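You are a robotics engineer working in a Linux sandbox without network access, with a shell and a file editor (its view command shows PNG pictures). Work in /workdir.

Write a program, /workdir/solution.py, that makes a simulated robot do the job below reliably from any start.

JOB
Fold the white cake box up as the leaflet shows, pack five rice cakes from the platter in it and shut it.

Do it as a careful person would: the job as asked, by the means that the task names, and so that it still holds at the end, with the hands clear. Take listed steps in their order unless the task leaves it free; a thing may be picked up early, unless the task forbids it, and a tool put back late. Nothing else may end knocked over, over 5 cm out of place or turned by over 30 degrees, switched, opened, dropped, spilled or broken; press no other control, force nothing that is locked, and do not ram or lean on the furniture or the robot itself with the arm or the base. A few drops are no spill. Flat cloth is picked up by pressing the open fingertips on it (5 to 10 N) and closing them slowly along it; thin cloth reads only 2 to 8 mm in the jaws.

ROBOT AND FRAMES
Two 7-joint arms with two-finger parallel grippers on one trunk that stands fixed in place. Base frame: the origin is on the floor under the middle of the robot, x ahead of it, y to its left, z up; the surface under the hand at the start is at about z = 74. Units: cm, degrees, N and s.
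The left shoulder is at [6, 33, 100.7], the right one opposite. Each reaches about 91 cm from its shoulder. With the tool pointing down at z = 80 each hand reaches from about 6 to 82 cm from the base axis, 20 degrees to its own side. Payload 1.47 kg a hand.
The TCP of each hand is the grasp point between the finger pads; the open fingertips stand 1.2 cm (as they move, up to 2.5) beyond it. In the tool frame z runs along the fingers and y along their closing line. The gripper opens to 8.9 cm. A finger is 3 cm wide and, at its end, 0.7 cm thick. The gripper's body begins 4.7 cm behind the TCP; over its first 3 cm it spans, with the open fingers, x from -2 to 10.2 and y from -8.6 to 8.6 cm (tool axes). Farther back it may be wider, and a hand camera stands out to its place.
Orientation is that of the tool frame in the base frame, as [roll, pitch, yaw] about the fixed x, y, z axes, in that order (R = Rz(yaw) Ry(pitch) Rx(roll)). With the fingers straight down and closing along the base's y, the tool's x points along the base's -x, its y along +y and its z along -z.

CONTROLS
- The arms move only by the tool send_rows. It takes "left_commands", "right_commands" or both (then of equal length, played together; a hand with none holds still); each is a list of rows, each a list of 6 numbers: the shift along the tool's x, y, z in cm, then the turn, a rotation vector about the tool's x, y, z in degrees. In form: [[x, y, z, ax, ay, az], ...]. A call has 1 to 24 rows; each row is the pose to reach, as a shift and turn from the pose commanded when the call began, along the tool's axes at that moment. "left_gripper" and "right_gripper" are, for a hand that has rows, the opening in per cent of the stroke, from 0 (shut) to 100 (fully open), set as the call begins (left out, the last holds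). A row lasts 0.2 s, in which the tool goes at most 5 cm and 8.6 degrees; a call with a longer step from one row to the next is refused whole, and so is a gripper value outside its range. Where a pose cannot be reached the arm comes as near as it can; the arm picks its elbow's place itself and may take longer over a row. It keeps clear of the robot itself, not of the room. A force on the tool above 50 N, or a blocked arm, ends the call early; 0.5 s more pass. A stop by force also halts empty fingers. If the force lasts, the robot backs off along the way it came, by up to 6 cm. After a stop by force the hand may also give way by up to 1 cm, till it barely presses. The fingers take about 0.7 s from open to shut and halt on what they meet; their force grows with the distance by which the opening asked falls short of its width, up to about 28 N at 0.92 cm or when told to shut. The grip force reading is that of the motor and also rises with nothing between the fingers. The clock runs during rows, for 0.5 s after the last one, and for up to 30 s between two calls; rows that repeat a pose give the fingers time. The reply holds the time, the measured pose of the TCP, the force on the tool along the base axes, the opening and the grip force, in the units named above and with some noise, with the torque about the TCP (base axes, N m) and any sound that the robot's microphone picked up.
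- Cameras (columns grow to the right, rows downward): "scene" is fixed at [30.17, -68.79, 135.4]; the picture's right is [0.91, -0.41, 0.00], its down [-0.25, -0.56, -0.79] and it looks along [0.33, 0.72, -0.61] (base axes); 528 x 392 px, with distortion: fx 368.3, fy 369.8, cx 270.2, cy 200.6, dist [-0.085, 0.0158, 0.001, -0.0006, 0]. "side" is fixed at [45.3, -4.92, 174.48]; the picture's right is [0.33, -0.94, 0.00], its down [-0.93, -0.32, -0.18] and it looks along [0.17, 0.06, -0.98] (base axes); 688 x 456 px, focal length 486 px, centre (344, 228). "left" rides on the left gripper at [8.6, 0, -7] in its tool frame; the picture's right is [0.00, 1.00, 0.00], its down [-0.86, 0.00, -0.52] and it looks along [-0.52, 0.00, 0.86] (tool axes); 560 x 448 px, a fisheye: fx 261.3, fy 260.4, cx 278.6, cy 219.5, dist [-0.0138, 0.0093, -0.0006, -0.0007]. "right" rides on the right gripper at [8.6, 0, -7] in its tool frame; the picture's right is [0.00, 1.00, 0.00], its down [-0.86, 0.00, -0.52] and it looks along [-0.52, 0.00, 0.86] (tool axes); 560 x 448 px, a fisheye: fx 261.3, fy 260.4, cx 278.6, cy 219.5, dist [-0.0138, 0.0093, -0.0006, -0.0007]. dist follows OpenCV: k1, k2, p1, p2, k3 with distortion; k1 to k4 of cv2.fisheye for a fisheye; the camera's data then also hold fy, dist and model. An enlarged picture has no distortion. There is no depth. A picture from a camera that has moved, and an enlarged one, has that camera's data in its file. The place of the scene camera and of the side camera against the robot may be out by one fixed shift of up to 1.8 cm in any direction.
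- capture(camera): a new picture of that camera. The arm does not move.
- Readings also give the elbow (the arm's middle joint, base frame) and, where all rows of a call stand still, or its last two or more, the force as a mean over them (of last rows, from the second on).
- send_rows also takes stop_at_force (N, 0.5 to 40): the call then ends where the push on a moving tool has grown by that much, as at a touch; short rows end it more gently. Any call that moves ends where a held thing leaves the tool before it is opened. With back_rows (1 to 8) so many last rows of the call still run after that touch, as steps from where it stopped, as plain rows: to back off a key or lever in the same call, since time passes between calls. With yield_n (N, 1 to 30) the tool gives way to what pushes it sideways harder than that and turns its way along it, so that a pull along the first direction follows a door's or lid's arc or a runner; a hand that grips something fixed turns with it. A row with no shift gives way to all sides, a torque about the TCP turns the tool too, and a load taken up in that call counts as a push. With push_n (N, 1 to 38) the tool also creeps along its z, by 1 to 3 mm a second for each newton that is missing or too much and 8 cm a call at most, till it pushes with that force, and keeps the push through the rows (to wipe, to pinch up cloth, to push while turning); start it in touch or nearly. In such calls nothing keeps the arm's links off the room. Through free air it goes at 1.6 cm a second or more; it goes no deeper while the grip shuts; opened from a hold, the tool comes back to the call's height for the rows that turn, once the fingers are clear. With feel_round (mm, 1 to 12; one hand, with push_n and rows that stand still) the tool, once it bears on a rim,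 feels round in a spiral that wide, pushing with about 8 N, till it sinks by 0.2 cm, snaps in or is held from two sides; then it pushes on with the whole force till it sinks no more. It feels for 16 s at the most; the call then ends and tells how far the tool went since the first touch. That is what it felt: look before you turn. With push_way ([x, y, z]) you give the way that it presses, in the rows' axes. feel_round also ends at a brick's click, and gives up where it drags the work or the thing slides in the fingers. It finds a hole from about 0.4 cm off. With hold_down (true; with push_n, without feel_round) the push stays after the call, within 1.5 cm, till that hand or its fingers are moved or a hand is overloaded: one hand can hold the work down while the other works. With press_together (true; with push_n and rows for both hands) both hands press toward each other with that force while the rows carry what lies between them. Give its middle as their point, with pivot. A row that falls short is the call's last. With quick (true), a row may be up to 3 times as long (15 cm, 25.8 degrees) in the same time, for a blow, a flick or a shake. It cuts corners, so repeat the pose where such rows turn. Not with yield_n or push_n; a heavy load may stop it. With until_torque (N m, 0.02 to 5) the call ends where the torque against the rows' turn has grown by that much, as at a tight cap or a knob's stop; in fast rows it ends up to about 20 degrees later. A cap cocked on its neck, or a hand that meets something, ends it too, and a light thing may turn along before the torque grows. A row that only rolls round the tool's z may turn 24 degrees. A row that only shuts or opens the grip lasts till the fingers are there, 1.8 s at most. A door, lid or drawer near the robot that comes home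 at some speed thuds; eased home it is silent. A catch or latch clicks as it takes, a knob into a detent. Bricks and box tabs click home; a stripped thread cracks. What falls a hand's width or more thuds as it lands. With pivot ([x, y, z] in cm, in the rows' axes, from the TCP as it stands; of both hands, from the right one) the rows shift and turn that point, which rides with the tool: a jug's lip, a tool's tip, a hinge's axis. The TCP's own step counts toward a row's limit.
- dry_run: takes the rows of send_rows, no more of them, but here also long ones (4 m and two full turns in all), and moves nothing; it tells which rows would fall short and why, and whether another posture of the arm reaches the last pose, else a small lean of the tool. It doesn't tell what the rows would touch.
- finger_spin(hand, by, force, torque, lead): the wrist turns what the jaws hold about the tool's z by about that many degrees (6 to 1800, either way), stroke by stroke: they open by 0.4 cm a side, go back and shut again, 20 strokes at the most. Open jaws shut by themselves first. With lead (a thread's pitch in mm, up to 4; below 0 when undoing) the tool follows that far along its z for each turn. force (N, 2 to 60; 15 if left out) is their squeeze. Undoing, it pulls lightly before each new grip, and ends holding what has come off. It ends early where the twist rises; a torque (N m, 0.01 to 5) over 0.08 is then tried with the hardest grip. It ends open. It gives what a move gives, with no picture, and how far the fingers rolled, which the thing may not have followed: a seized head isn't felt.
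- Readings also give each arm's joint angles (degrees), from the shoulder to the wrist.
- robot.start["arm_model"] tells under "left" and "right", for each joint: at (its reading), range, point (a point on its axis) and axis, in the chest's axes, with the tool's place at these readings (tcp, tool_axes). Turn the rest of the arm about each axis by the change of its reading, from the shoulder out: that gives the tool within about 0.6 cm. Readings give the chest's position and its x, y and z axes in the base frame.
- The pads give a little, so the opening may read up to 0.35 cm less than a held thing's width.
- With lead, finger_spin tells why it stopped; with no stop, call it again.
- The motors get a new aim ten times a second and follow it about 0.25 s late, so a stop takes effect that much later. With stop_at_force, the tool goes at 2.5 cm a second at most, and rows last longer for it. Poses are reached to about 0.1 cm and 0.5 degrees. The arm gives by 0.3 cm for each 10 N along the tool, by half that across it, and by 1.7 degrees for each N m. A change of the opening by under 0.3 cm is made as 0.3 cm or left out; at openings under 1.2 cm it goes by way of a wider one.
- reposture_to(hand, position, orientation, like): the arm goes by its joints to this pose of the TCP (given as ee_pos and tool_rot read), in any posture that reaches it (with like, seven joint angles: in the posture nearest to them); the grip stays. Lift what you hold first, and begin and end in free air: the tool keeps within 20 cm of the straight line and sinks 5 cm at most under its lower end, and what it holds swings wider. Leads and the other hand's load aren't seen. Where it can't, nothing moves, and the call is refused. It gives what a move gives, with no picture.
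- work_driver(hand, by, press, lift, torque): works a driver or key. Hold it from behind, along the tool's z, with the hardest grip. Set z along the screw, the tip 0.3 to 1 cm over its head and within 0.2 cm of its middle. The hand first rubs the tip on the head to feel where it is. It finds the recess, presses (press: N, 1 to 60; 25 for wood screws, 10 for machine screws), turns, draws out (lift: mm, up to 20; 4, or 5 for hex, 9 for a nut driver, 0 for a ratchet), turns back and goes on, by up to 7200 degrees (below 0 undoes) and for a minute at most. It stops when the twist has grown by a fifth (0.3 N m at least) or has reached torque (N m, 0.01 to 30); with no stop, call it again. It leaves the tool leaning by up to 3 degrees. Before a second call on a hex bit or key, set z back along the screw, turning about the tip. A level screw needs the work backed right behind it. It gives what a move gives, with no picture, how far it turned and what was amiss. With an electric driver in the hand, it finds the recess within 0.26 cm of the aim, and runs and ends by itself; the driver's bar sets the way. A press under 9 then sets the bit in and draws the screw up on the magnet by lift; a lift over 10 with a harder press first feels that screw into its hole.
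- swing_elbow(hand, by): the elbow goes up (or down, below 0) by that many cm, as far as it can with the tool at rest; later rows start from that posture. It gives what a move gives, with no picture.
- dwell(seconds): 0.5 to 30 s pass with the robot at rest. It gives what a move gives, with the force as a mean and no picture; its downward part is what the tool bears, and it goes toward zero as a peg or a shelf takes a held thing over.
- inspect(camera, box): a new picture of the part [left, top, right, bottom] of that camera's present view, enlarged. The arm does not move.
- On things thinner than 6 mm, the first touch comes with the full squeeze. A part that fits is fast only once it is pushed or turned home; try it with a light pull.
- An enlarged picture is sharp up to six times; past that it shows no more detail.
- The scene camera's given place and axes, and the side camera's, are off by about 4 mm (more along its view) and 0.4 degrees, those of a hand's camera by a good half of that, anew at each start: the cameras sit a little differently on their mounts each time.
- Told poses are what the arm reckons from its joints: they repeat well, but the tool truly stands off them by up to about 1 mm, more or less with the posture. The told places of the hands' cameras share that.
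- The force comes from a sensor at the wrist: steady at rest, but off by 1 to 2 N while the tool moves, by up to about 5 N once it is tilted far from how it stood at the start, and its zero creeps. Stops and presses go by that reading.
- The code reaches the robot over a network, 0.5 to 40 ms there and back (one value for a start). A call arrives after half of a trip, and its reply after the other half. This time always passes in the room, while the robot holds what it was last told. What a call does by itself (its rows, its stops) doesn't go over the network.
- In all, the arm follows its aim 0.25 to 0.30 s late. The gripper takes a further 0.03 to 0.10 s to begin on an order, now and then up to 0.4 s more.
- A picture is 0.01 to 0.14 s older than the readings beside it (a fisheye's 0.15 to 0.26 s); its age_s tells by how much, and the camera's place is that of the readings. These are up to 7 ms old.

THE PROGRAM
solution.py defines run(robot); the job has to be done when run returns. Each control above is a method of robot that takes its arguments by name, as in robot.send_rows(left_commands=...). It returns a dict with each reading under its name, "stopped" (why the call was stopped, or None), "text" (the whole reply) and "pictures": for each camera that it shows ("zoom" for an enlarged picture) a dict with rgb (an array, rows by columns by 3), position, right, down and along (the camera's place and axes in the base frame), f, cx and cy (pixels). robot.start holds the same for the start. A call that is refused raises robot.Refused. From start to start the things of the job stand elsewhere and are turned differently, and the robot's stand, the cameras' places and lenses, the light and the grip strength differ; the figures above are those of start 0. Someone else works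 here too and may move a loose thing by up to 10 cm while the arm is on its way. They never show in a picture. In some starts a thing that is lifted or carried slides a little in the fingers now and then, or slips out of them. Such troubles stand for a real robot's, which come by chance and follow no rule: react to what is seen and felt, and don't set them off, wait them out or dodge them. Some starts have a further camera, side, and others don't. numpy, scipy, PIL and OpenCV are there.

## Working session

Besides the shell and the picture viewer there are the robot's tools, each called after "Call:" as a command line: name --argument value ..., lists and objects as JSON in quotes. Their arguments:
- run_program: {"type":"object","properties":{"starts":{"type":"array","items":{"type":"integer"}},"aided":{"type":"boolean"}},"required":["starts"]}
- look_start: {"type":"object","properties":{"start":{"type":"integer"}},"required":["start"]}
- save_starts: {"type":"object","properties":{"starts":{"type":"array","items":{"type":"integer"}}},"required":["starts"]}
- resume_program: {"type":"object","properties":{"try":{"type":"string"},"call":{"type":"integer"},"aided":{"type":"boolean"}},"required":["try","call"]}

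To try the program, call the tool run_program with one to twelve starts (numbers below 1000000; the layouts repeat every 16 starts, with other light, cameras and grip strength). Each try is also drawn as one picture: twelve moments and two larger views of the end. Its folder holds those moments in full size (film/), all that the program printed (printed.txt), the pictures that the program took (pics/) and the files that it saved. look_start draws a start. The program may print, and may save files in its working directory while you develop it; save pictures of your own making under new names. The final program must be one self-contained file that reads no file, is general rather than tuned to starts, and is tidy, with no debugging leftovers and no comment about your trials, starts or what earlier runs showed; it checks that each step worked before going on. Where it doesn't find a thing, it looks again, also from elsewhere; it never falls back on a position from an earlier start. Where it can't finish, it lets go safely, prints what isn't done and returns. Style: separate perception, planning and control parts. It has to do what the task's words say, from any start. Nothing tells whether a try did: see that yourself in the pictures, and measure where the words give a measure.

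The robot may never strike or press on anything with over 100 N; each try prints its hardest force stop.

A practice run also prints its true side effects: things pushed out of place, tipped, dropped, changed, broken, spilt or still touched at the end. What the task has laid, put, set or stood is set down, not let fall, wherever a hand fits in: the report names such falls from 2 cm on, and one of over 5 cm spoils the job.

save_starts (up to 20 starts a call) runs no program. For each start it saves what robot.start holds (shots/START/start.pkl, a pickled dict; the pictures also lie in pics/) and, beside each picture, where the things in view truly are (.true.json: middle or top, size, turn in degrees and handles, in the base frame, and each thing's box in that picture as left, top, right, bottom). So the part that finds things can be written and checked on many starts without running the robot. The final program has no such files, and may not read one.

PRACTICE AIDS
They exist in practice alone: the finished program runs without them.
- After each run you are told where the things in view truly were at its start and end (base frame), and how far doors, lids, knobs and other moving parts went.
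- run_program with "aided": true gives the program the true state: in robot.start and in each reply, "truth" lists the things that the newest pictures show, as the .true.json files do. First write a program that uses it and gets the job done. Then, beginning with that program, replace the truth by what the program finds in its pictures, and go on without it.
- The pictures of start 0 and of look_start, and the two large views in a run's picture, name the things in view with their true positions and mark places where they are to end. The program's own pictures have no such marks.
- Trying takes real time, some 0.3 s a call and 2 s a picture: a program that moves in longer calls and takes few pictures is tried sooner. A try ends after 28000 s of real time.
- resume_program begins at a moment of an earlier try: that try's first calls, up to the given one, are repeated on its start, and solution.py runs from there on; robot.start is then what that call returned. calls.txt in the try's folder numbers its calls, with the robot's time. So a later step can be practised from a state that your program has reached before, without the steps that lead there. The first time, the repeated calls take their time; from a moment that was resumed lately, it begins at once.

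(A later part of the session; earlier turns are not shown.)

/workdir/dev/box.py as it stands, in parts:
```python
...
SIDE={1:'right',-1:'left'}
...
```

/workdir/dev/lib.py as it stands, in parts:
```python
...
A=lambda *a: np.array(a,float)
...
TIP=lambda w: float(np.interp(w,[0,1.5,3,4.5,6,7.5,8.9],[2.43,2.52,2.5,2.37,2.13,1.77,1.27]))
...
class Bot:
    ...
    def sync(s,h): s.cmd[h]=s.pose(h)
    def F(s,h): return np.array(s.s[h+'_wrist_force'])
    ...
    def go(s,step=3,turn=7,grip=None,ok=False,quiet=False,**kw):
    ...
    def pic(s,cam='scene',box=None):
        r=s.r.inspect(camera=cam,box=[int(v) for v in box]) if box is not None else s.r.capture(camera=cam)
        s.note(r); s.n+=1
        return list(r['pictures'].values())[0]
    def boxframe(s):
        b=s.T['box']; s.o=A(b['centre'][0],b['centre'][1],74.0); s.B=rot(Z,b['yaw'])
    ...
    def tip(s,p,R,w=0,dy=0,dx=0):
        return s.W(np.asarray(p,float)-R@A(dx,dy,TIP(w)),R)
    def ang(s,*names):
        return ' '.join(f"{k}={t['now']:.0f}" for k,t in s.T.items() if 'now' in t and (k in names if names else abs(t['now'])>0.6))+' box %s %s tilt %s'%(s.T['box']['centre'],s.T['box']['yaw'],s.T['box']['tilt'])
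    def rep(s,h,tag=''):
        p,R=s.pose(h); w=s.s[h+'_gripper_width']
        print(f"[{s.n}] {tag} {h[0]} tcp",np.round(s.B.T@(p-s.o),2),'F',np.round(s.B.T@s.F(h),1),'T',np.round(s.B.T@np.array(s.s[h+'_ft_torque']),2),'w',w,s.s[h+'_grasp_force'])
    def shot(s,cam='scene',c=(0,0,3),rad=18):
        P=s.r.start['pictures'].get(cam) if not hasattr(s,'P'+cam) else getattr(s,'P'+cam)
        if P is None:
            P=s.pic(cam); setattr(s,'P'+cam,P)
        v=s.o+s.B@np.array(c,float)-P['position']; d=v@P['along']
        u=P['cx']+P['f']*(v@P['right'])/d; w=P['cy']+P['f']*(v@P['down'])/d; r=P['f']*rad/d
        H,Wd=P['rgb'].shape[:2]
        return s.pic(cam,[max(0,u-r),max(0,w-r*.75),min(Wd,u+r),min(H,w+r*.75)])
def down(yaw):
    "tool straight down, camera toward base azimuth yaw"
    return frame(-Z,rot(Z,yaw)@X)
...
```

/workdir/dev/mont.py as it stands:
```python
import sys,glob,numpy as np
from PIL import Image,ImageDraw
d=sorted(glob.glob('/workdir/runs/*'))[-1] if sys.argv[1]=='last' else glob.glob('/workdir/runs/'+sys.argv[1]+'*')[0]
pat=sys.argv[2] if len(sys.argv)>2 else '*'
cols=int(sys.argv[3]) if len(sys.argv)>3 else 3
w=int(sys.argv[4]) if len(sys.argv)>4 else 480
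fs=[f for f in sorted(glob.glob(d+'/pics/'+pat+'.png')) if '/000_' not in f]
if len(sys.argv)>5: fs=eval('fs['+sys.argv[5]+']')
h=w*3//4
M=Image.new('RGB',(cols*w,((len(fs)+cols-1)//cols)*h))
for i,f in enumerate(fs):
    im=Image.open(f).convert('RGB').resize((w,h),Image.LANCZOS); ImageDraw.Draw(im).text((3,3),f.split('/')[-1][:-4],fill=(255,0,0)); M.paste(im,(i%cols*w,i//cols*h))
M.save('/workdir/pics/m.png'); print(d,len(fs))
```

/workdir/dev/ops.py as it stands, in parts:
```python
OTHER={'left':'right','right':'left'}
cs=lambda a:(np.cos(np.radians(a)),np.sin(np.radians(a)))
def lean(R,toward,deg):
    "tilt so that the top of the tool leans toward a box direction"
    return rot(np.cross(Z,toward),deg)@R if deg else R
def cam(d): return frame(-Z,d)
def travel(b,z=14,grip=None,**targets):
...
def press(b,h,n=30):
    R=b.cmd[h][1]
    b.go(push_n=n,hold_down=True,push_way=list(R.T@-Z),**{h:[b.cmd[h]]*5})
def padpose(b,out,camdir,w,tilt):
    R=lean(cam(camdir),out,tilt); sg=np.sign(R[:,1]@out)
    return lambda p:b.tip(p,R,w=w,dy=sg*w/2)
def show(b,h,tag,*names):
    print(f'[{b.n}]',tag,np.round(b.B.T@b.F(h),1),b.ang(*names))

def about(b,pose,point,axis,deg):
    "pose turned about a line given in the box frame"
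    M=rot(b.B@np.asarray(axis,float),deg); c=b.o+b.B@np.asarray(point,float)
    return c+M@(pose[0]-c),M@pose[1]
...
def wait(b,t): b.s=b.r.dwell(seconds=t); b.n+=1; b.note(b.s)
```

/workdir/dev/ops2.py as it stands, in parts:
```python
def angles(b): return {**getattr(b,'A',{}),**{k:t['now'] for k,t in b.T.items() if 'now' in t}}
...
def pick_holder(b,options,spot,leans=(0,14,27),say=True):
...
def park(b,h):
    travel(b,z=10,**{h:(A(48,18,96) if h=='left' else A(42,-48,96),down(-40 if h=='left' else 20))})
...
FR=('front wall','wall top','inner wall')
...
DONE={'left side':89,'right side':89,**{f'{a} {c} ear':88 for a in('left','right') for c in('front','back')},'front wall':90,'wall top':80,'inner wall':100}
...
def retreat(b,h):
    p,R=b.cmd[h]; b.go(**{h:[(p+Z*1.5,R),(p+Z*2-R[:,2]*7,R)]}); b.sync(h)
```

```bash
cd /workdir; cat > dev/e15.py <<'E'
def run(robot):
    b=Bot(robot); b.A=dict(DONE,**{'lid flap':79,'left lid wing':79,'right lid wing':79}); b.pic('scene'); b.boxframe(); h='left'
    b.pic(h); cakes=[A(*c['centre']) for c in b.cakes]; pl=A(*b.T['platter']['centre'])
    spots=[(-4.6,3.6),(4.6,3.6),(-4.6,-2.8),(4.6,-2.8),(0,0.4)]
    st=lambda:(b.s['left_gripper_width'],b.s['left_grasp_force'])
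    for i,(c,sp) in enumerate(zip(cakes,spots)):
        r=c-pl; az=np.degrees(np.arctan2(r[1],r[0]))+90; az=(az+120)%180-120; R=down(az)
        at=lambda z:(A(c[0],c[1],z+TIP(4.4)),R)
        travel(b,z=10,grip={h:6.5},left=at(80))
        if i==0: b.pic(h); b.pic(h,[180,180,380,340])
        b.go(step=1,left=[at(75.35)])
        for w in ((4.2,3.9,3.6),(4.1,3.8),(4.0,3.7),(3.85,),(3.75,))[i]:
            b.go(grip={h:w},left=[b.cmd[h]]*4); print(i,'ask',w,st())
        b.go(step=1,left=[at(82)]); b.pic(h); print('  up',st(),[(k['centre'],k['size']) for k in b.cakes if k['centre'][2]>77])
        if i==0: b.pic(h,[180,180,380,340])
        P=lambda z:b.tip(A(*sp,z),cam(-X),4.4)
        travel(b,z=10,left=P(6)); s1=st(); b.go(step=.8,left=[P(.65)]); print('  down',s1,st(),b.F(h)); b.go(grip={h:5.0},left=[b.cmd[h]]*3); b.go(left=[P(7)])
    park(b,h); b.shot(c=(0,0,3),rad=15); print([k['centre'] for k in b.cakes],b.n)
E
dev/mk dev/arm.py dev/box.py dev/ops.py dev/ops2.py dev/e15.py
```

```text
(no output)
```

Call:
resume_program --try "036_start7" --call 241 --aided true

```text
start 7: the program ran to its end; ended at 575 s after 67 calls; force stops 0; side effects: none; picture: runs/039_start7/film.png
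truly, at the start (base frame, cm): white cake box middle [56.7, -8.0, 74.1], turned -169.0 degrees; rice cake middle [51.6, 15.8, 76.1], turned -143.0 degrees; white cake box inside top [56.7, -8.1, 74.3], turned -169.0 degrees; rice cake middle [47.1, 22.6, 76.1], turned 150.0 degrees; rice cake middle [52.2, 28.9, 76.1], turned 83.0 degrees; rice cake middle [59.8, 26.1, 76.1], turned 16.0 degrees; rice cake middle [59.4, 18.0, 76.1], turned -76.0 degrees; platter middle [54.0, 22.3, 74.5], turned -164.0 degrees; white cake box right side middle [45.8, -10.0, 74.1], turned to -0.0 degrees (shut 90.0, open 0.0); white cake box right front ear middle [43.8, 0.6, 74.1], turned to -0.0 degrees (shut 90.0, open 0.0); white cake box inner wall middle [53.7, 7.8, 74.1], turned to -0.0 degrees (shut 90.0, open 0.0); white cake box right back ear middle [47.8, -20.3, 74.1], turned to 0.0 degrees (shut 90.0, open 0.0); white cake box wall top middle [54.2, 5.1, 74.1], turned to -0.0 degrees (shut 90.0, open 0.0); white cake box front wall middle [54.7, 2.4, 74.1], turned to -0.0 degrees (shut 90.0, open 0.0); white cake box back wall middle [58.6, -18.4, 74.1], turned to -0.0 degrees (shut 90.0, open 0.0); white cake box right lid wing middle [50.7, -30.4, 74.1], turned to 0.0 degrees (shut 90.0, open 0.0)
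truly, at the end (base frame, cm): white cake box middle [46.8, -3.2, 74.1], turned -180.0 degrees; rice cake middle [51.4, -6.7, 75.4], turned -122.0 degrees; white cake box inside top [46.8, -3.3, 74.3], turned -180.0 degrees; rice cake middle [42.2, -6.7, 75.4], turned -117.0 degrees; rice cake middle [51.4, -0.3, 75.4], turned 68.0 degrees; rice cake middle [46.8, -3.5, 75.4], turned -131.0 degrees; rice cake middle [59.7, 27.4, 76.1], turned 17.0 degrees; white cake box wall top middle [46.8, 4.7, 79.0], turned to 79.6 degrees (shut 90.0, open 0.0); platter middle [54.0, 22.3, 74.5], turned -164.0 degrees; white cake box front wall middle [46.8, 5.0, 76.6], turned to 89.5 degrees (shut 90.0, open 0.0); white cake box inner wall middle [46.8, 4.3, 76.7], turned to 99.4 degrees (shut 90.0, open 0.0); white cake box left front ear middle [52.6, 4.7, 76.6], turned to 89.6 degrees (shut 90.0, open 0.0); white cake box right front ear middle [41.0, 4.7, 76.6], turned to 89.6 degrees (shut 90.0, open 0.0); white cake box lid flap middle [46.8, -31.8, 76.1], turned to 78.9 degrees (shut 90.0, open 0.0); white cake box left side middle [55.5, -3.2, 76.6], turned to 88.7 degrees (shut 90.0, open 0.0); white cake box right side middle [38.1, -3.2, 76.6], turned to 88.7 degrees (shut 90.0, open 0.0)
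truly, parts that move: white cake box right side turns from 90 (shut) to 0 (open) degrees: -0 at the start, -0 to 88.7 on the way, 88.7 at the end; white cake box right front ear turns from 90 (shut) to 0 (open) degrees: -0 at the start, -0 to 89.6 on the way, 89.6 at the end; white cake box inner wall turns from 90 (shut) to 0 (open) degrees: -0 at the start, -0 to 99.4 on the way, 99.4 at the end; white cake box right back ear turns from 90 (shut) to 0 (open) degrees: 0 at the start, 0 to 87.3 on the way, 87.3 at the end; white cake box wall top turns from 90 (shut) to 0 (open) degrees: -0 at the start, -0 to 79.6 on the way, 79.6 at the end; white cake box front wall turns from 90 (shut) to 0 (open) degrees: -0 at the start, -0 to 89.5 on the way, 89.5 at the end; white cake box back wall turns from 90 (shut) to 0 (open) degrees: -0 at the start, -0 to -0 on the way, 0 at the end; white cake box right lid wing turns from 90 (shut) to 0 (open) degrees: 0 at the start, 0 to 78.7 on the way, 78.7 at the end
0 ask 4.2 (4.24, 0.2)
  !8 stopped in row 4 (left hand): the held thing left the tool; the commanded pose is now the measured one
0 ask 3.9 (3.93, 2.0)
  !10 stopped in row 4 (left hand): the held thing left the tool; the commanded pose is now the measured one
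0 ask 3.6 (3.64, 2.7)
  up (3.64, 3.2) [([51.5, 15.8, 82.7], [4.4, 4.4, 2.2])]
  down (3.64, 2.7) (3.64, 2.9) [ 0.5 -0.1  0.6]
1 ask 4.1 (4.12, 0.6)
  !23 stopped in row 4 (left hand): the held thing left the tool; the commanded pose is now the measured one
1 ask 3.8 (3.87, 2.0)
  up (3.83, 1.1) [([47.0, 22.6, 82.7], [4.4, 4.4, 2.2])]
  down (3.83, 1.8) (3.83, 1.9) [-0.4  0.4  1.2]
  !34 stopped in row 4 (left hand): the held thing left the tool; the commanded pose is now the measured one
2 ask 4.0 (4.08, 0.8)
2 ask 3.7 (3.68, 3.8)
  up (3.68, 3.9) [([52.1, 29.0, 82.7], [4.4, 4.4, 2.2])]
  down (3.68, 4.3) (3.68, 4.0) [0.5 0.2 0.1]
  !46 stopped in row 4 (left hand): the held thing left the tool; the commanded pose is now the measured one
3 ask 3.85 (4.12, 0.6)
  up (3.8, 0.0) []
  down (3.8, 0.1) (3.8, 0.0) [0.8 0.3 0.5]
4 ask 3.75 (3.72, 3.2)
  up (3.72, 3.1) [([59.3, 18.1, 82.6], [4.4, 4.4, 2.2])]
  down (3.72, 3.8) (3.72, 3.6) [1.1 0.1 1.6]
[[51.4, -6.7, 75.4], [42.2, -6.7, 75.4], [51.4, -0.3, 75.4], [46.8, -3.5, 75.4], [59.7, 27.4, 76.1]] 67
```

```bash
cd /workdir; python3 dev/mont.py last '*zoom' 3 1500; tail -2 runs/039*/calls.txt
```

```text
/workdir/runs/039_start7 4
307 574.7 s capture
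308 574.7 s inspect
```

View /workdir/pics/m.png

```text
read_image /workdir/pics/m.png failed: ret.returncode=1, ret.stderr=b'convert: the picture is 4500x2250 pixels; each side may be at most 4096\n'
```

```bash
cd /workdir; cat dev/mont.py; python3 dev/mont.py last '*zoom' 2 600
```

```text
import sys,glob,numpy as np
from PIL import Image,ImageDraw
d=sorted(glob.glob('/workdir/runs/*'))[-1] if sys.argv[1]=='last' else glob.glob('/workdir/runs/'+sys.argv[1]+'*')[0]
pat=sys.argv[2] if len(sys.argv)>2 else '*'
cols=int(sys.argv[3]) if len(sys.argv)>3 else 3
w=int(sys.argv[4]) if len(sys.argv)>4 else 480
fs=[f for f in sorted(glob.glob(d+'/pics/'+pat+'.png')) if '/000_' not in f]
if len(sys.argv)>5: fs=eval('fs['+sys.argv[5]+']')
h=w*3//4
M=Image.new('RGB',(cols*w,((len(fs)+cols-1)//cols)*h))
for i,f in enumerate(fs):
    im=Image.open(f).convert('RGB').resize((w,h),Image.LANCZOS); ImageDraw.Draw(im).text((3,3),f.split('/')[-1][:-4],fill=(255,0,0)); M.paste(im,(i%cols*w,i//cols*h))
M.save('/workdir/pics/m.png'); print(d,len(fs))
/workdir/runs/039_start7 4
```

View /workdir/pics/m.png

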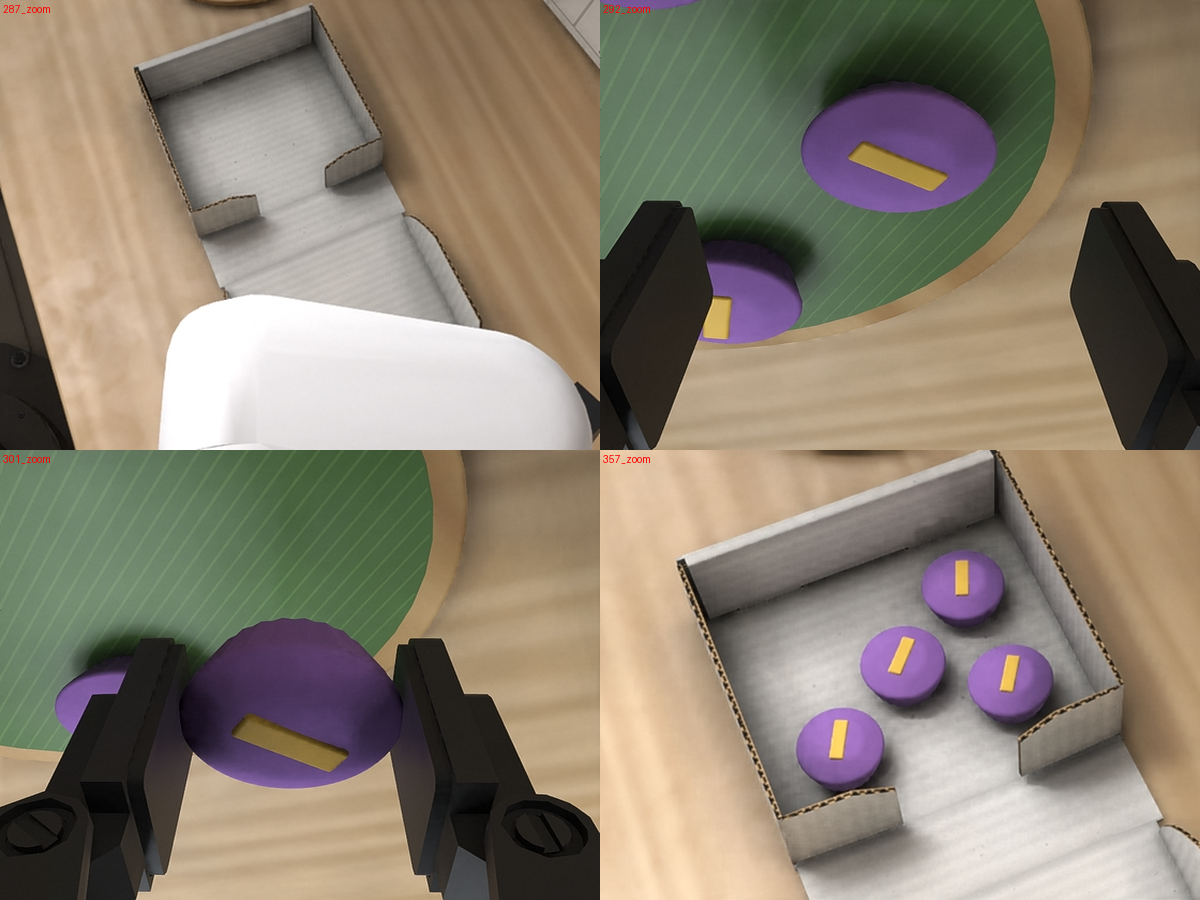

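```bash
cd /workdir; cat > dev/e16.py <<'E'
LD=('back wall','lid','lid flap','left lid wing','right lid wing')
def bend(b,nm,hinge,out,rho,spot,top):
    opts=[]; ax=np.cross(out,Z)
    pt=lambda a:hinge+Z*.15+rho*(cs(a)[0]*out+cs(a)[1]*Z)+.15*(cs(a)[1]*out-cs(a)[0]*Z)
    for h in OTHER:
        for e in(1,-1):
            P=padpose(b,out,ax*e,2.5,4.5); opts.append((h,[(*P(pt(a)),2.5) for a in(60,110,150)],e))
    h,e,hp=pick_holder(b,opts,spot); o=OTHER[h]; P=padpose(b,out,ax*e,2.5,4.5)
    travel(b,grip={h:2.5,o:0},**{h:P(pt(60)),o:hp}); press(b,o,20); b.pic(h); b.boxframe()
    b.go(step=.5,**{h:[P(pt(a)) for a in np.linspace(70,top,10)]}); wait(b,9); b.pic(h); show(b,h,'over',nm)
    b.go(step=1,**{h:[P(pt(a)) for a in np.linspace(top,70,6)]}); b.pic(h); show(b,h,'rest',nm); b.A[nm]=angles(b)[nm]; retreat(b,o)
def run(robot):
    b=Bot(robot); b.A=dict(DONE,**{'lid flap':79,'left lid wing':79,'right lid wing':79}); b.pic('scene'); b.boxframe(); h,o='right','left'
    for s in(1,-1): bend(b,SIDE[s]+' lid wing',A(s*8.25,22,0),X*s,3,(-s*4.5,22),155)
    park(b,'left'); b.pic(h); b.boxframe()
    g=b.tip(A(0,28.25,1.6),cam(-X)); f=b.tip(A(0,-7.82,2.2),cam(-X))
    travel(b,grip={h:3,o:3},right=g,left=f); b.go(grip={h:0,o:0},right=[g]*4,left=[f]*4)
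    c=A(0,8.15,.15); e=A(0,28.25,.15)
    up=lambda a:about(b,about(b,g,e,X,-10-a*.6),c,X,a)
    b.go(step=1.2,right=[up(a) for a in range(5,56,5)]); wait(b,6); b.pic(h); show(b,h,'lifted',*LD)
    b.go(step=1.2,right=[up(a) for a in range(50,29,-5)]); b.go(grip={h:3},right=[b.cmd[h]]*2); retreat(b,h); b.pic(h); b.shot(c=(0,8,6),rad=22); show(b,h,'rest',*LD)
    print(b.n)
E
dev/mk dev/arm.py dev/box.py dev/ops.py dev/ops2.py dev/e16.py
```

```text
(no output)
```

Call:
resume_program --try "039_start7" --call 308 --aided true

```text
start 7: the program ran to its end; ended at 663 s after 40 calls; force stops 0; side effects: cake box front is still touched; cake box inner is still touched; picture: runs/040_start7/film.png
truly, at the start (base frame, cm): white cake box middle [56.7, -8.0, 74.1], turned -169.0 degrees; rice cake middle [51.6, 15.8, 76.1], turned -143.0 degrees; white cake box inside top [56.7, -8.1, 74.3], turned -169.0 degrees; rice cake middle [47.1, 22.6, 76.1], turned 150.0 degrees; rice cake middle [52.2, 28.9, 76.1], turned 83.0 degrees; rice cake middle [59.8, 26.1, 76.1], turned 16.0 degrees; rice cake middle [59.4, 18.0, 76.1], turned -76.0 degrees; platter middle [54.0, 22.3, 74.5], turned -164.0 degrees; white cake box right side middle [45.8, -10.0, 74.1], turned to -0.0 degrees (shut 90.0, open 0.0); white cake box right front ear middle [43.8, 0.6, 74.1], turned to -0.0 degrees (shut 90.0, open 0.0); white cake box inner wall middle [53.7, 7.8, 74.1], turned to -0.0 degrees (shut 90.0, open 0.0); white cake box right back ear middle [47.8, -20.3, 74.1], turned to 0.0 degrees (shut 90.0, open 0.0); white cake box wall top middle [54.2, 5.1, 74.1], turned to -0.0 degrees (shut 90.0, open 0.0); white cake box front wall middle [54.7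, 2.4, 74.1], turned to -0.0 degrees (shut 90.0, open 0.0); white cake box back wall middle [58.6, -18.4, 74.1], turned to -0.0 degrees (shut 90.0, open 0.0); white cake box right lid wing middle [50.7, -30.4, 74.1], turned to 0.0 degrees (shut 90.0, open 0.0)
truly, at the end (base frame, cm): white cake box middle [46.8, -3.1, 74.2], turned -180.0 degrees; rice cake middle [51.4, -6.5, 75.4], turned -122.0 degrees; white cake box inside top [46.8, -3.3, 74.3], turned -180.0 degrees; rice cake middle [42.3, -6.5, 75.4], turned -117.0 degrees; rice cake middle [51.4, -0.2, 75.4], turned 68.0 degrees; rice cake middle [46.8, -3.3, 75.4], turned -127.0 degrees; rice cake middle [59.7, 27.4, 76.1], turned 17.0 degrees; white cake box wall top middle [46.8, 4.7, 79.0], turned to 80.0 degrees (shut 90.0, open 0.0); white cake box inner wall middle [46.8, 4.4, 76.7], turned to 100.5 degrees (shut 90.0, open 0.0); white cake box front wall middle [46.8, 5.0, 76.6], turned to 89.8 degrees (shut 90.0, open 0.0); white cake box left front ear middle [52.6, 4.7, 76.6], turned to 89.6 degrees (shut 90.0, open 0.0); white cake box right front ear middle [41.0, 4.7, 76.6], turned to 89.6 degrees (shut 90.0, open 0.0); white cake box left side middle [55.5, -3.1, 76.6], turned to 88.8 degrees (shut 90.0, open 0.0); white cake box right side middle [38.1, -3.2, 76.6], turned to 88.8 degrees (shut 90.0, open 0.0); white cake box lid flap middle [46.9, -30.9, 81.8], turned to 65.4 degrees (shut 90.0, open 0.0); white cake box right back ear middle [40.8, -11.1, 76.6], turned to 87.2 degrees (shut 90.0, open 0.0)
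truly, parts that move: white cake box right side turns from 90 (shut) to 0 (open) degrees: -0 at the start, -0 to 88.8 on the way, 88.8 at the end; white cake box right front ear turns from 90 (shut) to 0 (open) degrees: -0 at the start, -0 to 89.8 on the way, 89.6 at the end; white cake box inner wall turns from 90 (shut) to 0 (open) degrees: -0 at the start, -0 to 100.6 on the way, 100.5 at the end; white cake box right back ear turns from 90 (shut) to 0 (open) degrees: 0 at the start, 0 to 87.3 on the way, 87.2 at the end; white cake box wall top turns from 90 (shut) to 0 (open) degrees: -0 at the start, -0 to 80 on the way, 80 at the end; white cake box front wall turns from 90 (shut) to 0 (open) degrees: -0 at the start, -0 to 90.3 on the way, 89.8 at the end; white cake box back wall turns from 90 (shut) to 0 (open) degrees: -0 at the start, -0.1 to -0 on the way, -0 at the end; white cake box right lid wing turns from 90 (shut) to 0 (open) degrees: 0 at the start, 0 to 150.3 on the way, 89.6 at the end
plan 1.6 left -1 (27, 135, 150)
[8] over [0.4 0.2 3.7] right lid wing=150 box [46.9, -3.2, 74.2] -180.0 tilt 0
[10] rest [-0.4 -0.3  0.2] right lid wing=90 box [46.9, -3.2, 74.2] -180.0 tilt 0
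plan 2.3 right 1 (27, 315, 0)
[20] over [-2.3  1.7  3.2] left lid wing=149 box [46.9, -3.4, 74.2] -180.0 tilt 0
[22] rest [-0.5  0.2  0.4] left lid wing=89 box [46.9, -3.4, 74.2] -180.0 tilt 0
  >> 32 heard: click, click
[34] lifted [ 0.8  0.7 -0.2] lid flap=45 right lid wing=90 lid=11 back wall=-0 left lid wing=89 box [46.9, -3.1, 74.3] -180.0 tilt 1
[40] rest [-0.2  0.   0.2] lid flap=65 right lid wing=90 lid=-1 back wall=-0 left lid wing=89 box [46.8, -3.1, 74.2] -180.0 tilt 0
40
```

```bash
cd /workdir; tail -1 runs/040*/calls.txt; cat > dev/e17.py <<'E'
LD=('back wall','lid','lid flap','left lid wing','right lid wing')
def run(robot):
    b=Bot(robot); b.A=dict(DONE); b.pic('scene'); b.boxframe(); h,o='right','left'
    b.go(grip={o:3},left=[b.cmd[o]]*3); b.pic(o); print(b.ang(*FR)); retreat(b,o)
    RL=lean(cam(-X),-Y,27); sg=np.sign(RL[:,1]@Y); G=lambda y,z:b.tip(A(0,y,z),RL,0,dy=sg*.62)
    def U(y,z,t,w=8):
        R=lean(cam(-X),Y,t); return b.tip(A(0,y,z),R,w,dy=-np.sign(R[:,1]@Y)*w/2)
    travel(b,z=12,grip={o:0},left=G(-6.72,6.1)); press(b,o,15)
    travel(b,z=22,grip={h:0},right=U(31,4,50,0))
    b.go(step=1.5,right=[U(8.15+r*cs(a)[0],r*cs(a)[1],50,0) for a,r in((12,19.5),(20,19),(30,19),(40,19),(50,19),(60,19),(70,18.5),(80,17),(88,15))]); b.pic(h); show(b,h,'up',*LD)
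    L=lambda f,s,t:U(8.15-s*cs(f)[0]+.15*cs(f)[1],4.97+s*cs(f)[1]+.15*cs(f)[0],t)
    b.go(grip={h:8},step=1,right=[L(92,10,50)]*1+[L(f,s,50) for f,s in((80,9),(70,8),(60,7.3),(45,7.1))]); b.pic(h); show(b,h,45,*LD); b.shot(c=(0,0,6),rad=16)
    b.go(left=[G(-7.5,6.6),G(-12,7)]); b.sync(o)
    def fork(f):
        s=np.interp(f,[0,15,45],[7.7,7.5,7.1]); v=A(s*cs(f)[0]+.1,1.1+s*cs(f)[1]); return L(f,s,np.degrees(np.arctan2(v[1],v[0])))
    b.go(step=.5,right=[fork(f) for f in(40,35,30,25,22)]); b.pic(h); b.pic(o); show(b,h,22,*LD); b.shot(c=(0,0,6),rad=16)
    def flap(f,th,r=2.3):
        u=15.28*cs(f)[0]+r*cs(f-th)[0]-.15*cs(f-th)[1]; return G(8.15-u,4.97+15.28*cs(f)[1]+r*cs(f-th)[1]+.15*cs(f-th)[0])
    b.go(step=.5,left=[flap(22,t) for t in(30,55,70,85,103)]); b.pic(o); show(b,o,'tuck',*LD); b.shot(c=(0,0,6),rad=16)
    for fs in((20,18,16),(14,12.5)):
        b.go(right=[fork(f) for f in fs],left=[flap(f,103) for f in fs],stop_at_force=15); b.pic(o); show(b,o,fs,*LD); b.rep(h)
    b.go(step=.5,left=[G(-9,6.6),G(-12,8)]); b.pic(o); show(b,h,'in',*LD)
    b.go(step=.4,right=[fork(f) for f in(9,6,3,0,-2)],stop_at_force=20); b.pic(o); show(b,h,'down',*LD); wait(b,10)
    retreat(b,h); b.pic(o); b.pic(h); show(b,h,'free',*LD); park(b,h); wait(b,20); b.shot(c=(0,0,6),rad=16); print(b.n,b.ang())
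E
dev/mk dev/arm.py dev/box.py dev/ops.py dev/ops2.py dev/e17.py
```

```text
348 662.8 s inspect
```

Call:
resume_program --try "040_start7" --call 348 --aided true

```text
start 7: the program ran to its end; ended at 733 s after 37 calls; force stops 0; side effects: none; picture: runs/041_start7/film.png
truly, at the start (base frame, cm): white cake box middle [56.7, -8.0, 74.1], turned -169.0 degrees; rice cake middle [51.6, 15.8, 76.1], turned -143.0 degrees; white cake box inside top [56.7, -8.1, 74.3], turned -169.0 degrees; rice cake middle [47.1, 22.6, 76.1], turned 150.0 degrees; rice cake middle [52.2, 28.9, 76.1], turned 83.0 degrees; rice cake middle [59.8, 26.1, 76.1], turned 16.0 degrees; rice cake middle [59.4, 18.0, 76.1], turned -76.0 degrees; platter middle [54.0, 22.3, 74.5], turned -164.0 degrees; white cake box right side middle [45.8, -10.0, 74.1], turned to -0.0 degrees (shut 90.0, open 0.0); white cake box right front ear middle [43.8, 0.6, 74.1], turned to -0.0 degrees (shut 90.0, open 0.0); white cake box inner wall middle [53.7, 7.8, 74.1], turned to -0.0 degrees (shut 90.0, open 0.0); white cake box right back ear middle [47.8, -20.3, 74.1], turned to 0.0 degrees (shut 90.0, open 0.0); white cake box wall top middle [54.2, 5.1, 74.1], turned to -0.0 degrees (shut 90.0, open 0.0); white cake box front wall middle [54.7, 2.4, 74.1], turned to -0.0 degrees (shut 90.0, open 0.0); white cake box back wall middle [58.6, -18.4, 74.1], turned to -0.0 degrees (shut 90.0, open 0.0); white cake box right lid wing middle [50.7, -30.4, 74.1], turned to 0.0 degrees (shut 90.0, open 0.0)
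truly, at the end (base frame, cm): white cake box middle [46.9, -2.9, 74.1], turned -180.0 degrees; rice cake middle [51.5, -6.3, 75.4], turned -122.0 degrees; white cake box inside top [46.9, -3.0, 74.3], turned -180.0 degrees; rice cake middle [42.3, -6.3, 75.4], turned -117.0 degrees; rice cake middle [51.5, 0.2, 75.4], turned 68.0 degrees; rice cake middle [46.9, -3.0, 75.4], turned -127.0 degrees; rice cake middle [59.7, 27.4, 76.1], turned 17.0 degrees; white cake box wall top middle [46.9, 5.0, 79.0], turned to 82.3 degrees (shut 90.0, open 0.0); white cake box front wall middle [46.9, 5.3, 76.6], turned to 89.4 degrees (shut 90.0, open 0.0); white cake box inner wall middle [46.9, 4.6, 76.7], turned to 96.7 degrees (shut 90.0, open 0.0); white cake box lid flap middle [46.9, 4.2, 76.6], turned to 87.9 degrees (shut 90.0, open 0.0); white cake box right front ear middle [41.2, 5.0, 76.6], turned to 89.6 degrees (shut 90.0, open 0.0); white cake box lid middle [46.9, -3.4, 78.8], turned to 92.2 degrees (shut 90.0, open 0.0); platter middle [54.0, 22.3, 74.5], turned -164.0 degrees; white cake box right lid wing middle [38.7, -3.2, 76.9], turned to 89.3 degrees (shut 90.0, open 0.0); white cake box right side middle [38.3, -2.9, 76.6], turned to 89.4 degrees (shut 90.0, open 0.0)
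truly, parts that move: white cake box right side turns from 90 (shut) to 0 (open) degrees: -0 at the start, -0 to 89.4 on the way, 89.4 at the end; white cake box right front ear turns from 90 (shut) to 0 (open) degrees: -0 at the start, -0 to 89.6 on the way, 89.6 at the end; white cake box inner wall turns from 90 (shut) to 0 (open) degrees: -0 at the start, -0 to 100.6 on the way, 96.7 at the end; white cake box right back ear turns from 90 (shut) to 0 (open) degrees: 0 at the start, 0 to 90.1 on the way, 89.5 at the end; white cake box wall top turns from 90 (shut) to 0 (open) degrees: -0 at the start, -0 to 82.3 on the way, 82.3 at the end; white cake box front wall turns from 90 (shut) to 0 (open) degrees: -0 at the start, -0 to 90.4 on the way, 89.4 at the end; white cake box back wall turns from 90 (shut) to 0 (open) degrees: -0 at the start, -0.1 to 90.5 on the way, 89.3 at the end; white cake box right lid wing turns from 90 (shut) to 0 (open) degrees: 0 at the start, 0 to 150.3 on the way, 89.3 at the end
wall top=80 inner wall=99 front wall=90 box [46.8, -3.1, 74.1] -180.0 tilt 0
[10] up [-0.2  0.8  0.4] lid flap=66 back wall=17 lid=9 left lid wing=89 right lid wing=90 box [46.9, -3.1, 74.1] -180.0 tilt 0
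[12] 45 [-0.2  1.   1.9] lid flap=66 back wall=90 lid=44 left lid wing=89 right lid wing=90 box [46.9, -3.1, 74.1] -180.0 tilt 0
[18] 22 [0.  0.1 2.3] lid flap=66 back wall=90 lid=65 left lid wing=89 right lid wing=90 box [46.9, -2.4, 74.1] -180.0 tilt 0
[21] tuck [-0.4 -2.6  0.5] lid flap=102 back wall=85 lid=72 left lid wing=89 right lid wing=90 box [46.9, -2.7, 74.1] -180.0 tilt 0
[24] (20, 18, 16) [-0.4 -2.6 -0.1] lid flap=104 back wall=86 lid=77 left lid wing=89 right lid wing=90 box [46.9, -2.8, 74.1] -180.0 tilt 0
[24]  r tcp [0.   5.39 7.07] F [-0.4  1.3  2.1] T [-0.02 -0.02  0.  ] w 8.0 0.4
[26] (14, 12.5) [-0.1 -2.4 -0.5] lid flap=104 back wall=86 lid=80 left lid wing=89 right lid wing=90 box [46.9, -2.9, 74.1] -180.0 tilt 0
[26]  r tcp [0.05 5.21 6.9 ] F [0.4 1.1 2.5] T [-0.03 -0.01  0.02] w 8.0 0.5
[28] in [-0.3  0.6  1.8] lid flap=93 back wall=88 lid=79 left lid wing=89 right lid wing=89 box [46.9, -2.9, 74.1] -180.0 tilt 0
[30] down [-0.2  0.3  2.8] lid flap=89 back wall=90 lid=92 left lid wing=89 right lid wing=89 box [46.9, -2.9, 74.1] -180.0 tilt 0
[34] free [-0.3  0.   0.4] lid flap=88 back wall=89 lid=92 left lid wing=89 right lid wing=89 box [46.9, -2.9, 74.1] -180.0 tilt 0
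37 wall top=82 inner wall=97 front wall=89 left side=89 right side=89 lid flap=88 right back ear=90 left back ear=90 back wall=89 left front ear=90 lid=92 left lid wing=89 right lid wing=89 right front ear=90 box [46.9, -2.9, 74.1] -180.0 tilt 0
```

```bash
cd /workdir; python3 dev/mont.py last '*zoom' 3 480
```

```text
/workdir/runs/041_start7 5
```

View /workdir/pics/m.png

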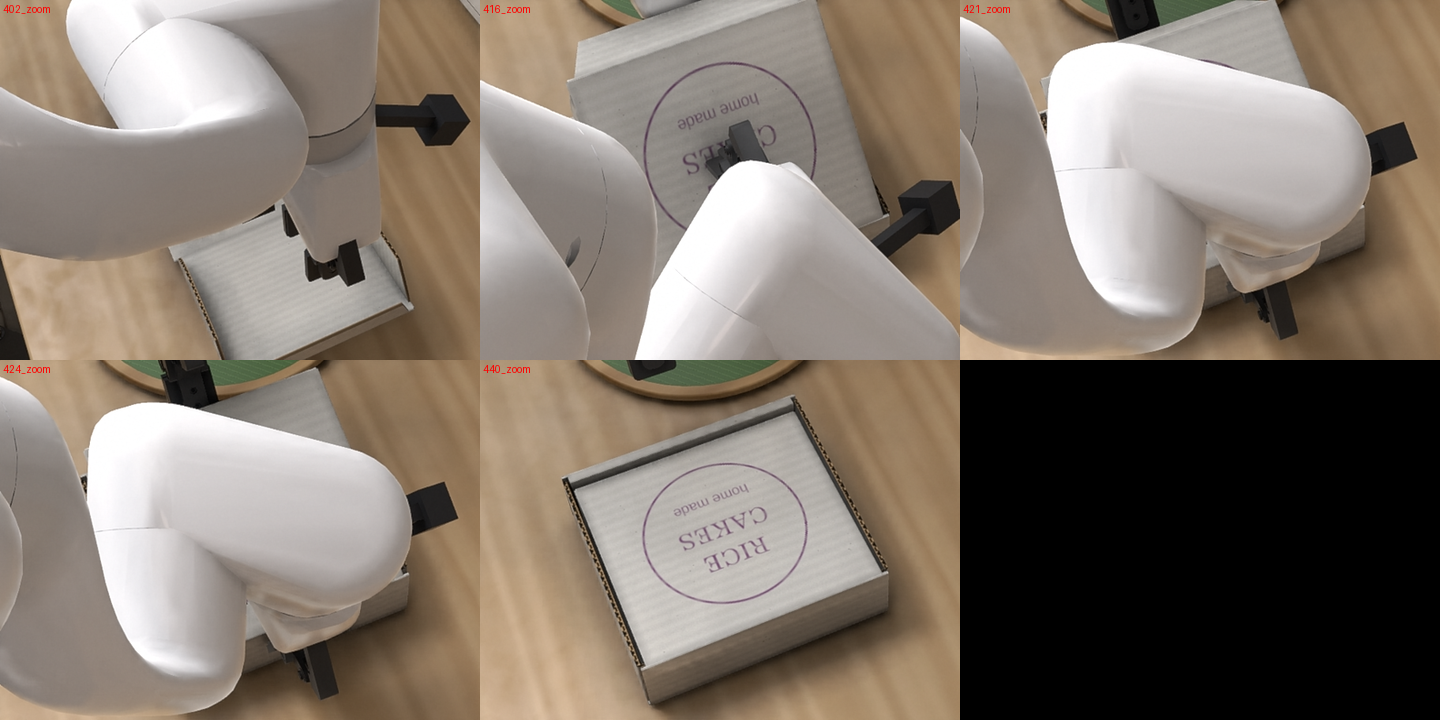

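```bash
cd /workdir; cat runs/032*/printed.txt runs/033*/printed.txt | cut -c1-210; ls runs/031*; cat runs/031*/printed.txt | cut -c1-200
```

```text
plan 0.5 left -1 (27, 90, 90)
  push 12.5 N give 0.92 shift -0.28 [-0.1  0. ]
[11] lifted [-0.3 -0.3  0.1] inner wall=-2 wall top=4 front wall=0 box [46.7, -12.9, 74.1] -180.0 tilt 0
[12] rest [-0.  -0.1  0. ] inner wall=-2 wall top=4 front wall=0 box [46.7, -12.9, 74.1] -180.0 tilt 0
[14] up [-0.5 -2.6  0. ] inner wall=13 wall top=65 front wall=20 box [46.8, -13.0, 74.1] -180.0 tilt 0
[17] over [ 0.1 -1.3  2.5] inner wall=10 wall top=85 front wall=69 right side=82 left side=82 box [46.9, -13.0, 74.1] -180.0 tilt 0
[18] rest [-0.4 -0.2 -0.4] inner wall=2 wall top=49 front wall=38 box [46.9, -13.0, 74.1] -180.0 tilt 0
[20] rest [-0.5 -0.2 -0.4] inner wall=2 wall top=49 front wall=38 box [46.9, -13.0, 74.1] -180.0 tilt 0
[21] again [ 0.3 -1.6  1. ] inner wall=5 wall top=71 front wall=85 box [46.9, -13.0, 74.1] -180.0 tilt 0
[23] a=0 w=4.76 [-0.2 -1.5  3. ] inner wall=7 wall top=71 front wall=92 right side=84 left side=82 box [46.9, -13.0, 74.1] -180.0 tilt 0
  !25 stopped in row 3 (left hand): the held thing left the tool; the commanded pose is now the measured one
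[27] a=20 w=4.12 [-1.3 -0.7  2.6] inner wall=9 wall top=92 front wall=91 right side=90 left side=82 box [46.9, -13.0, 74.1] -180.0 tilt 0
[29] a=40 w=3.48 [ 0.6 -2.4  7.3] inner wall=20 wall top=98 front wall=91 right side=90 left side=82 box [46.9, -13.0, 74.1] -180.0 tilt 0
[32] a=55 w=2.60 [ 2.  -4.8 10.4] inner wall=41 wall top=98 front wall=91 right side=90 left side=82 box [46.9, -13.0, 74.1] -180.0 tilt 0
  !33 stopped in row 2 (left hand): the held thing left the tool; the commanded pose is now the measured one
[35] a=68 w=2.27 [-0.8  1.4  2.7] inner wall=56 wall top=98 front wall=90 right side=90 left side=82 box [46.9, -13.0, 74.1] -180.0 tilt 0
[37] a=79 w=2.00 [0.4 1.  6.3] inner wall=63 wall top=96 front wall=89 right side=90 left side=82 box [46.9, -13.0, 74.1] -180.0 tilt 0
[39] a=90 w=1.96 [-0.4  3.4  7.1] inner wall=67 wall top=93 front wall=89 right side=90 left side=82 box [46.9, -13.0, 74.1] -180.0 tilt 0
[43] end [-0.3 -0.2  0. ] inner wall=35 wall top=56 front wall=51 left lid wing=1 left front ear=87 right back ear=88 left back ear=87 right side=81 left side=82 right front ear=88 box [47.0, -13.0, 74.1] -180.
46 inner wall=35 wall top=56 front wall=51 left lid wing=1 left front ear=87 right back ear=88 left back ear=87 right side=81 left side=82 right front ear=88 box [46.8, -13.0, 74.1] -180.0 tilt 0
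[2] start l tcp [ 0.35 -7.35  4.64] F [-0.4  3.4  7.1] T [ 0.4  -0.04  0.24] w 1.96 27.1
     wall top=93 inner wall=67 front wall=89 right front ear=90 left front ear=90 box [46.9, -13.0, 74.1] -180.0 tilt 0
[4] shut l tcp [ 0.34 -7.36  4.64] F [0.7 3.2 6.9] T [0.37 0.45 0.32] w 1.92 26.8
     wall top=93 inner wall=68 front wall=89 right front ear=90 left front ear=90 box [46.9, -13.0, 74.1] -180.0 tilt 0
[6] up l tcp [ 0.34 -7.38  4.65] F [-1.8  5.4  2. ] T [0.46 0.05 0.22] w 1.92 26.6
     wall top=92 inner wall=69 front wall=89 right front ear=90 left front ear=90 box [47.0, -13.0, 74.1] -180.0 tilt 0
[8] up l tcp [ 0.36 -7.41  4.73] F [-2.9  6.4 -1.9] T [0.51 0.05 0.15] w 1.89 24.8
     wall top=89 inner wall=73 front wall=89 right front ear=90 left front ear=90 box [46.9, -12.9, 74.2] -180.0 tilt 0
[11] low l tcp [ 0.09 -7.29  2.87] F [0.3 0.5 2.2] T [ 0.15 -0.08  0.02] w 3.04 0.6
     wall top=92 inner wall=68 front wall=89 right front ear=90 left front ear=90 box [46.9, -12.9, 74.1] -180.0 tilt 0
[13] shut l tcp [ 0.04 -7.86  2.97] F [-2.5  8.1  0.7] T [ 0.31 -0.22  0.1 ] w 0.92 28.1
     wall top=70 inner wall=110 front wall=90 right front ear=90 left front ear=90 box [47.0, -12.9, 74.1] -180.0 tilt 0
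[15] open l tcp [ 0.08 -7.88  3.  ] F [-0.3 -0.4 -0.1] T [ 0.09 -0.04  0.  ] w 3.0 0.1
     wall top=76 inner wall=103 front wall=90 right front ear=90 left front ear=90 box [47.0, -12.9, 74.1] -180.0 tilt 0
calls.txt
film
film.png
pics
printed.txt
solution.py
plan 0.5 left -1 (27, 90, 90)
  push 12.4 N give 0.98 shift -0.22 [-0.1  0. ]
[11] lifted [-0.6 -4.9  1.2] inner wall=13 wall top=15 front wall=22 box [46.7, -12.9, 74.1] -180.0 tilt 0
[12] rest [-0.3 -0.2 -0.3] inner wall=-1 wall top=-2 front wall=4 box [46.8, -12.9, 74.1] -180.0 tilt 0
[14] up [-0.6 -0.3 -0.3] inner wall=-1 wall top=-2 front wall=4 box [46.8, -12.9, 74.1] -180.0 tilt 0
[17] over [-0.2 -0.1 -0.1] inner wall=-1 wall top=-2 front wall=4 right side=81 left side=82 box [46.9, -12.9, 74.1] -180.0 tilt 0
[18] rest [-0.6  0.   0. ] inner wall=-1 wall top=-2 front wall=4 box [46.9, -12.9, 74.1] -180.0 tilt 0
[20] rest [-0.4 -0.2 -0.3] inner wall=-1 wall top=-2 front wall=4 box [46.9, -12.9, 74.1] -180.0 tilt 0
[21] again [-0.8 -0.3 -0.4] inner wall=-1 wall top=-2 front wall=4 box [46.9, -12.9, 74.1] -180.0 tilt 0
[23] a=0 w=4.72 [-0.1 -0.2 -0.3] inner wall=-1 wall top=-2 front wall=4 right side=81 left side=82 box [46.9, -12.8, 74.1] -180.0 tilt 0
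[26] a=20 w=4.20 [-0.2 -0.2 -0.2] inner wall=-1 wall top=-2 front wall=4 right side=81 left side=82 box [46.9, -12.8, 74.1] -180.0 tilt 0
[28] a=40 w=3.52 [-0.2 -0.1 -0.4] inner wall=-1 wall top=-2 front wall=4 right side=81 left side=82 box [46.9, -12.8, 74.1] -180.0 tilt 0
[31] a=55 w=2.79 [-0.  -0.1  0. ] inner wall=-1 wall top=-2 front wall=4 right side=81 left side=82 box [46.9, -12.8, 74.1] -180.0 tilt 0
[33] a=68 w=2.20 [-0.3 -0.3  0. ] inner wall=-1 wall top=-2 front wall=4 right side=81 left side=82 box [46.9, -12.8, 74.1] -180.0 tilt 0
[35] a=79 w=1.60 [-0.2  0.  -0.5] inner wall=-1 wall top=-2 front wall=4 right side=81 left side=82 box [46.9, -12.8, 74.1] -180.0 tilt 0
[37] a=90 w=1.00 [-0.2  0.   0.2] inner wall=-1 wall top=-2 front wall=4 right side=81 left side=82 box [46.9, -12.8, 74.1] -180.0 tilt 0
[41] end [-0.2 -0.2 -0.4] inner wall=-1 wall top=-2 front wall=4 left lid wing=1 left front ear=86 right back ear=88 left back ear=87 right side=81 left side=82 right front ear=88 box [46.9, -12.8, 74
44 inner wall=-1 wall top=-2 front wall=4 left lid wing=1 left front ear=86 right back ear=88 left back ear=87 right side=81 left side=82 right front ear=88 box [46.8, -12.9, 74.1] -180.0 tilt 0
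```

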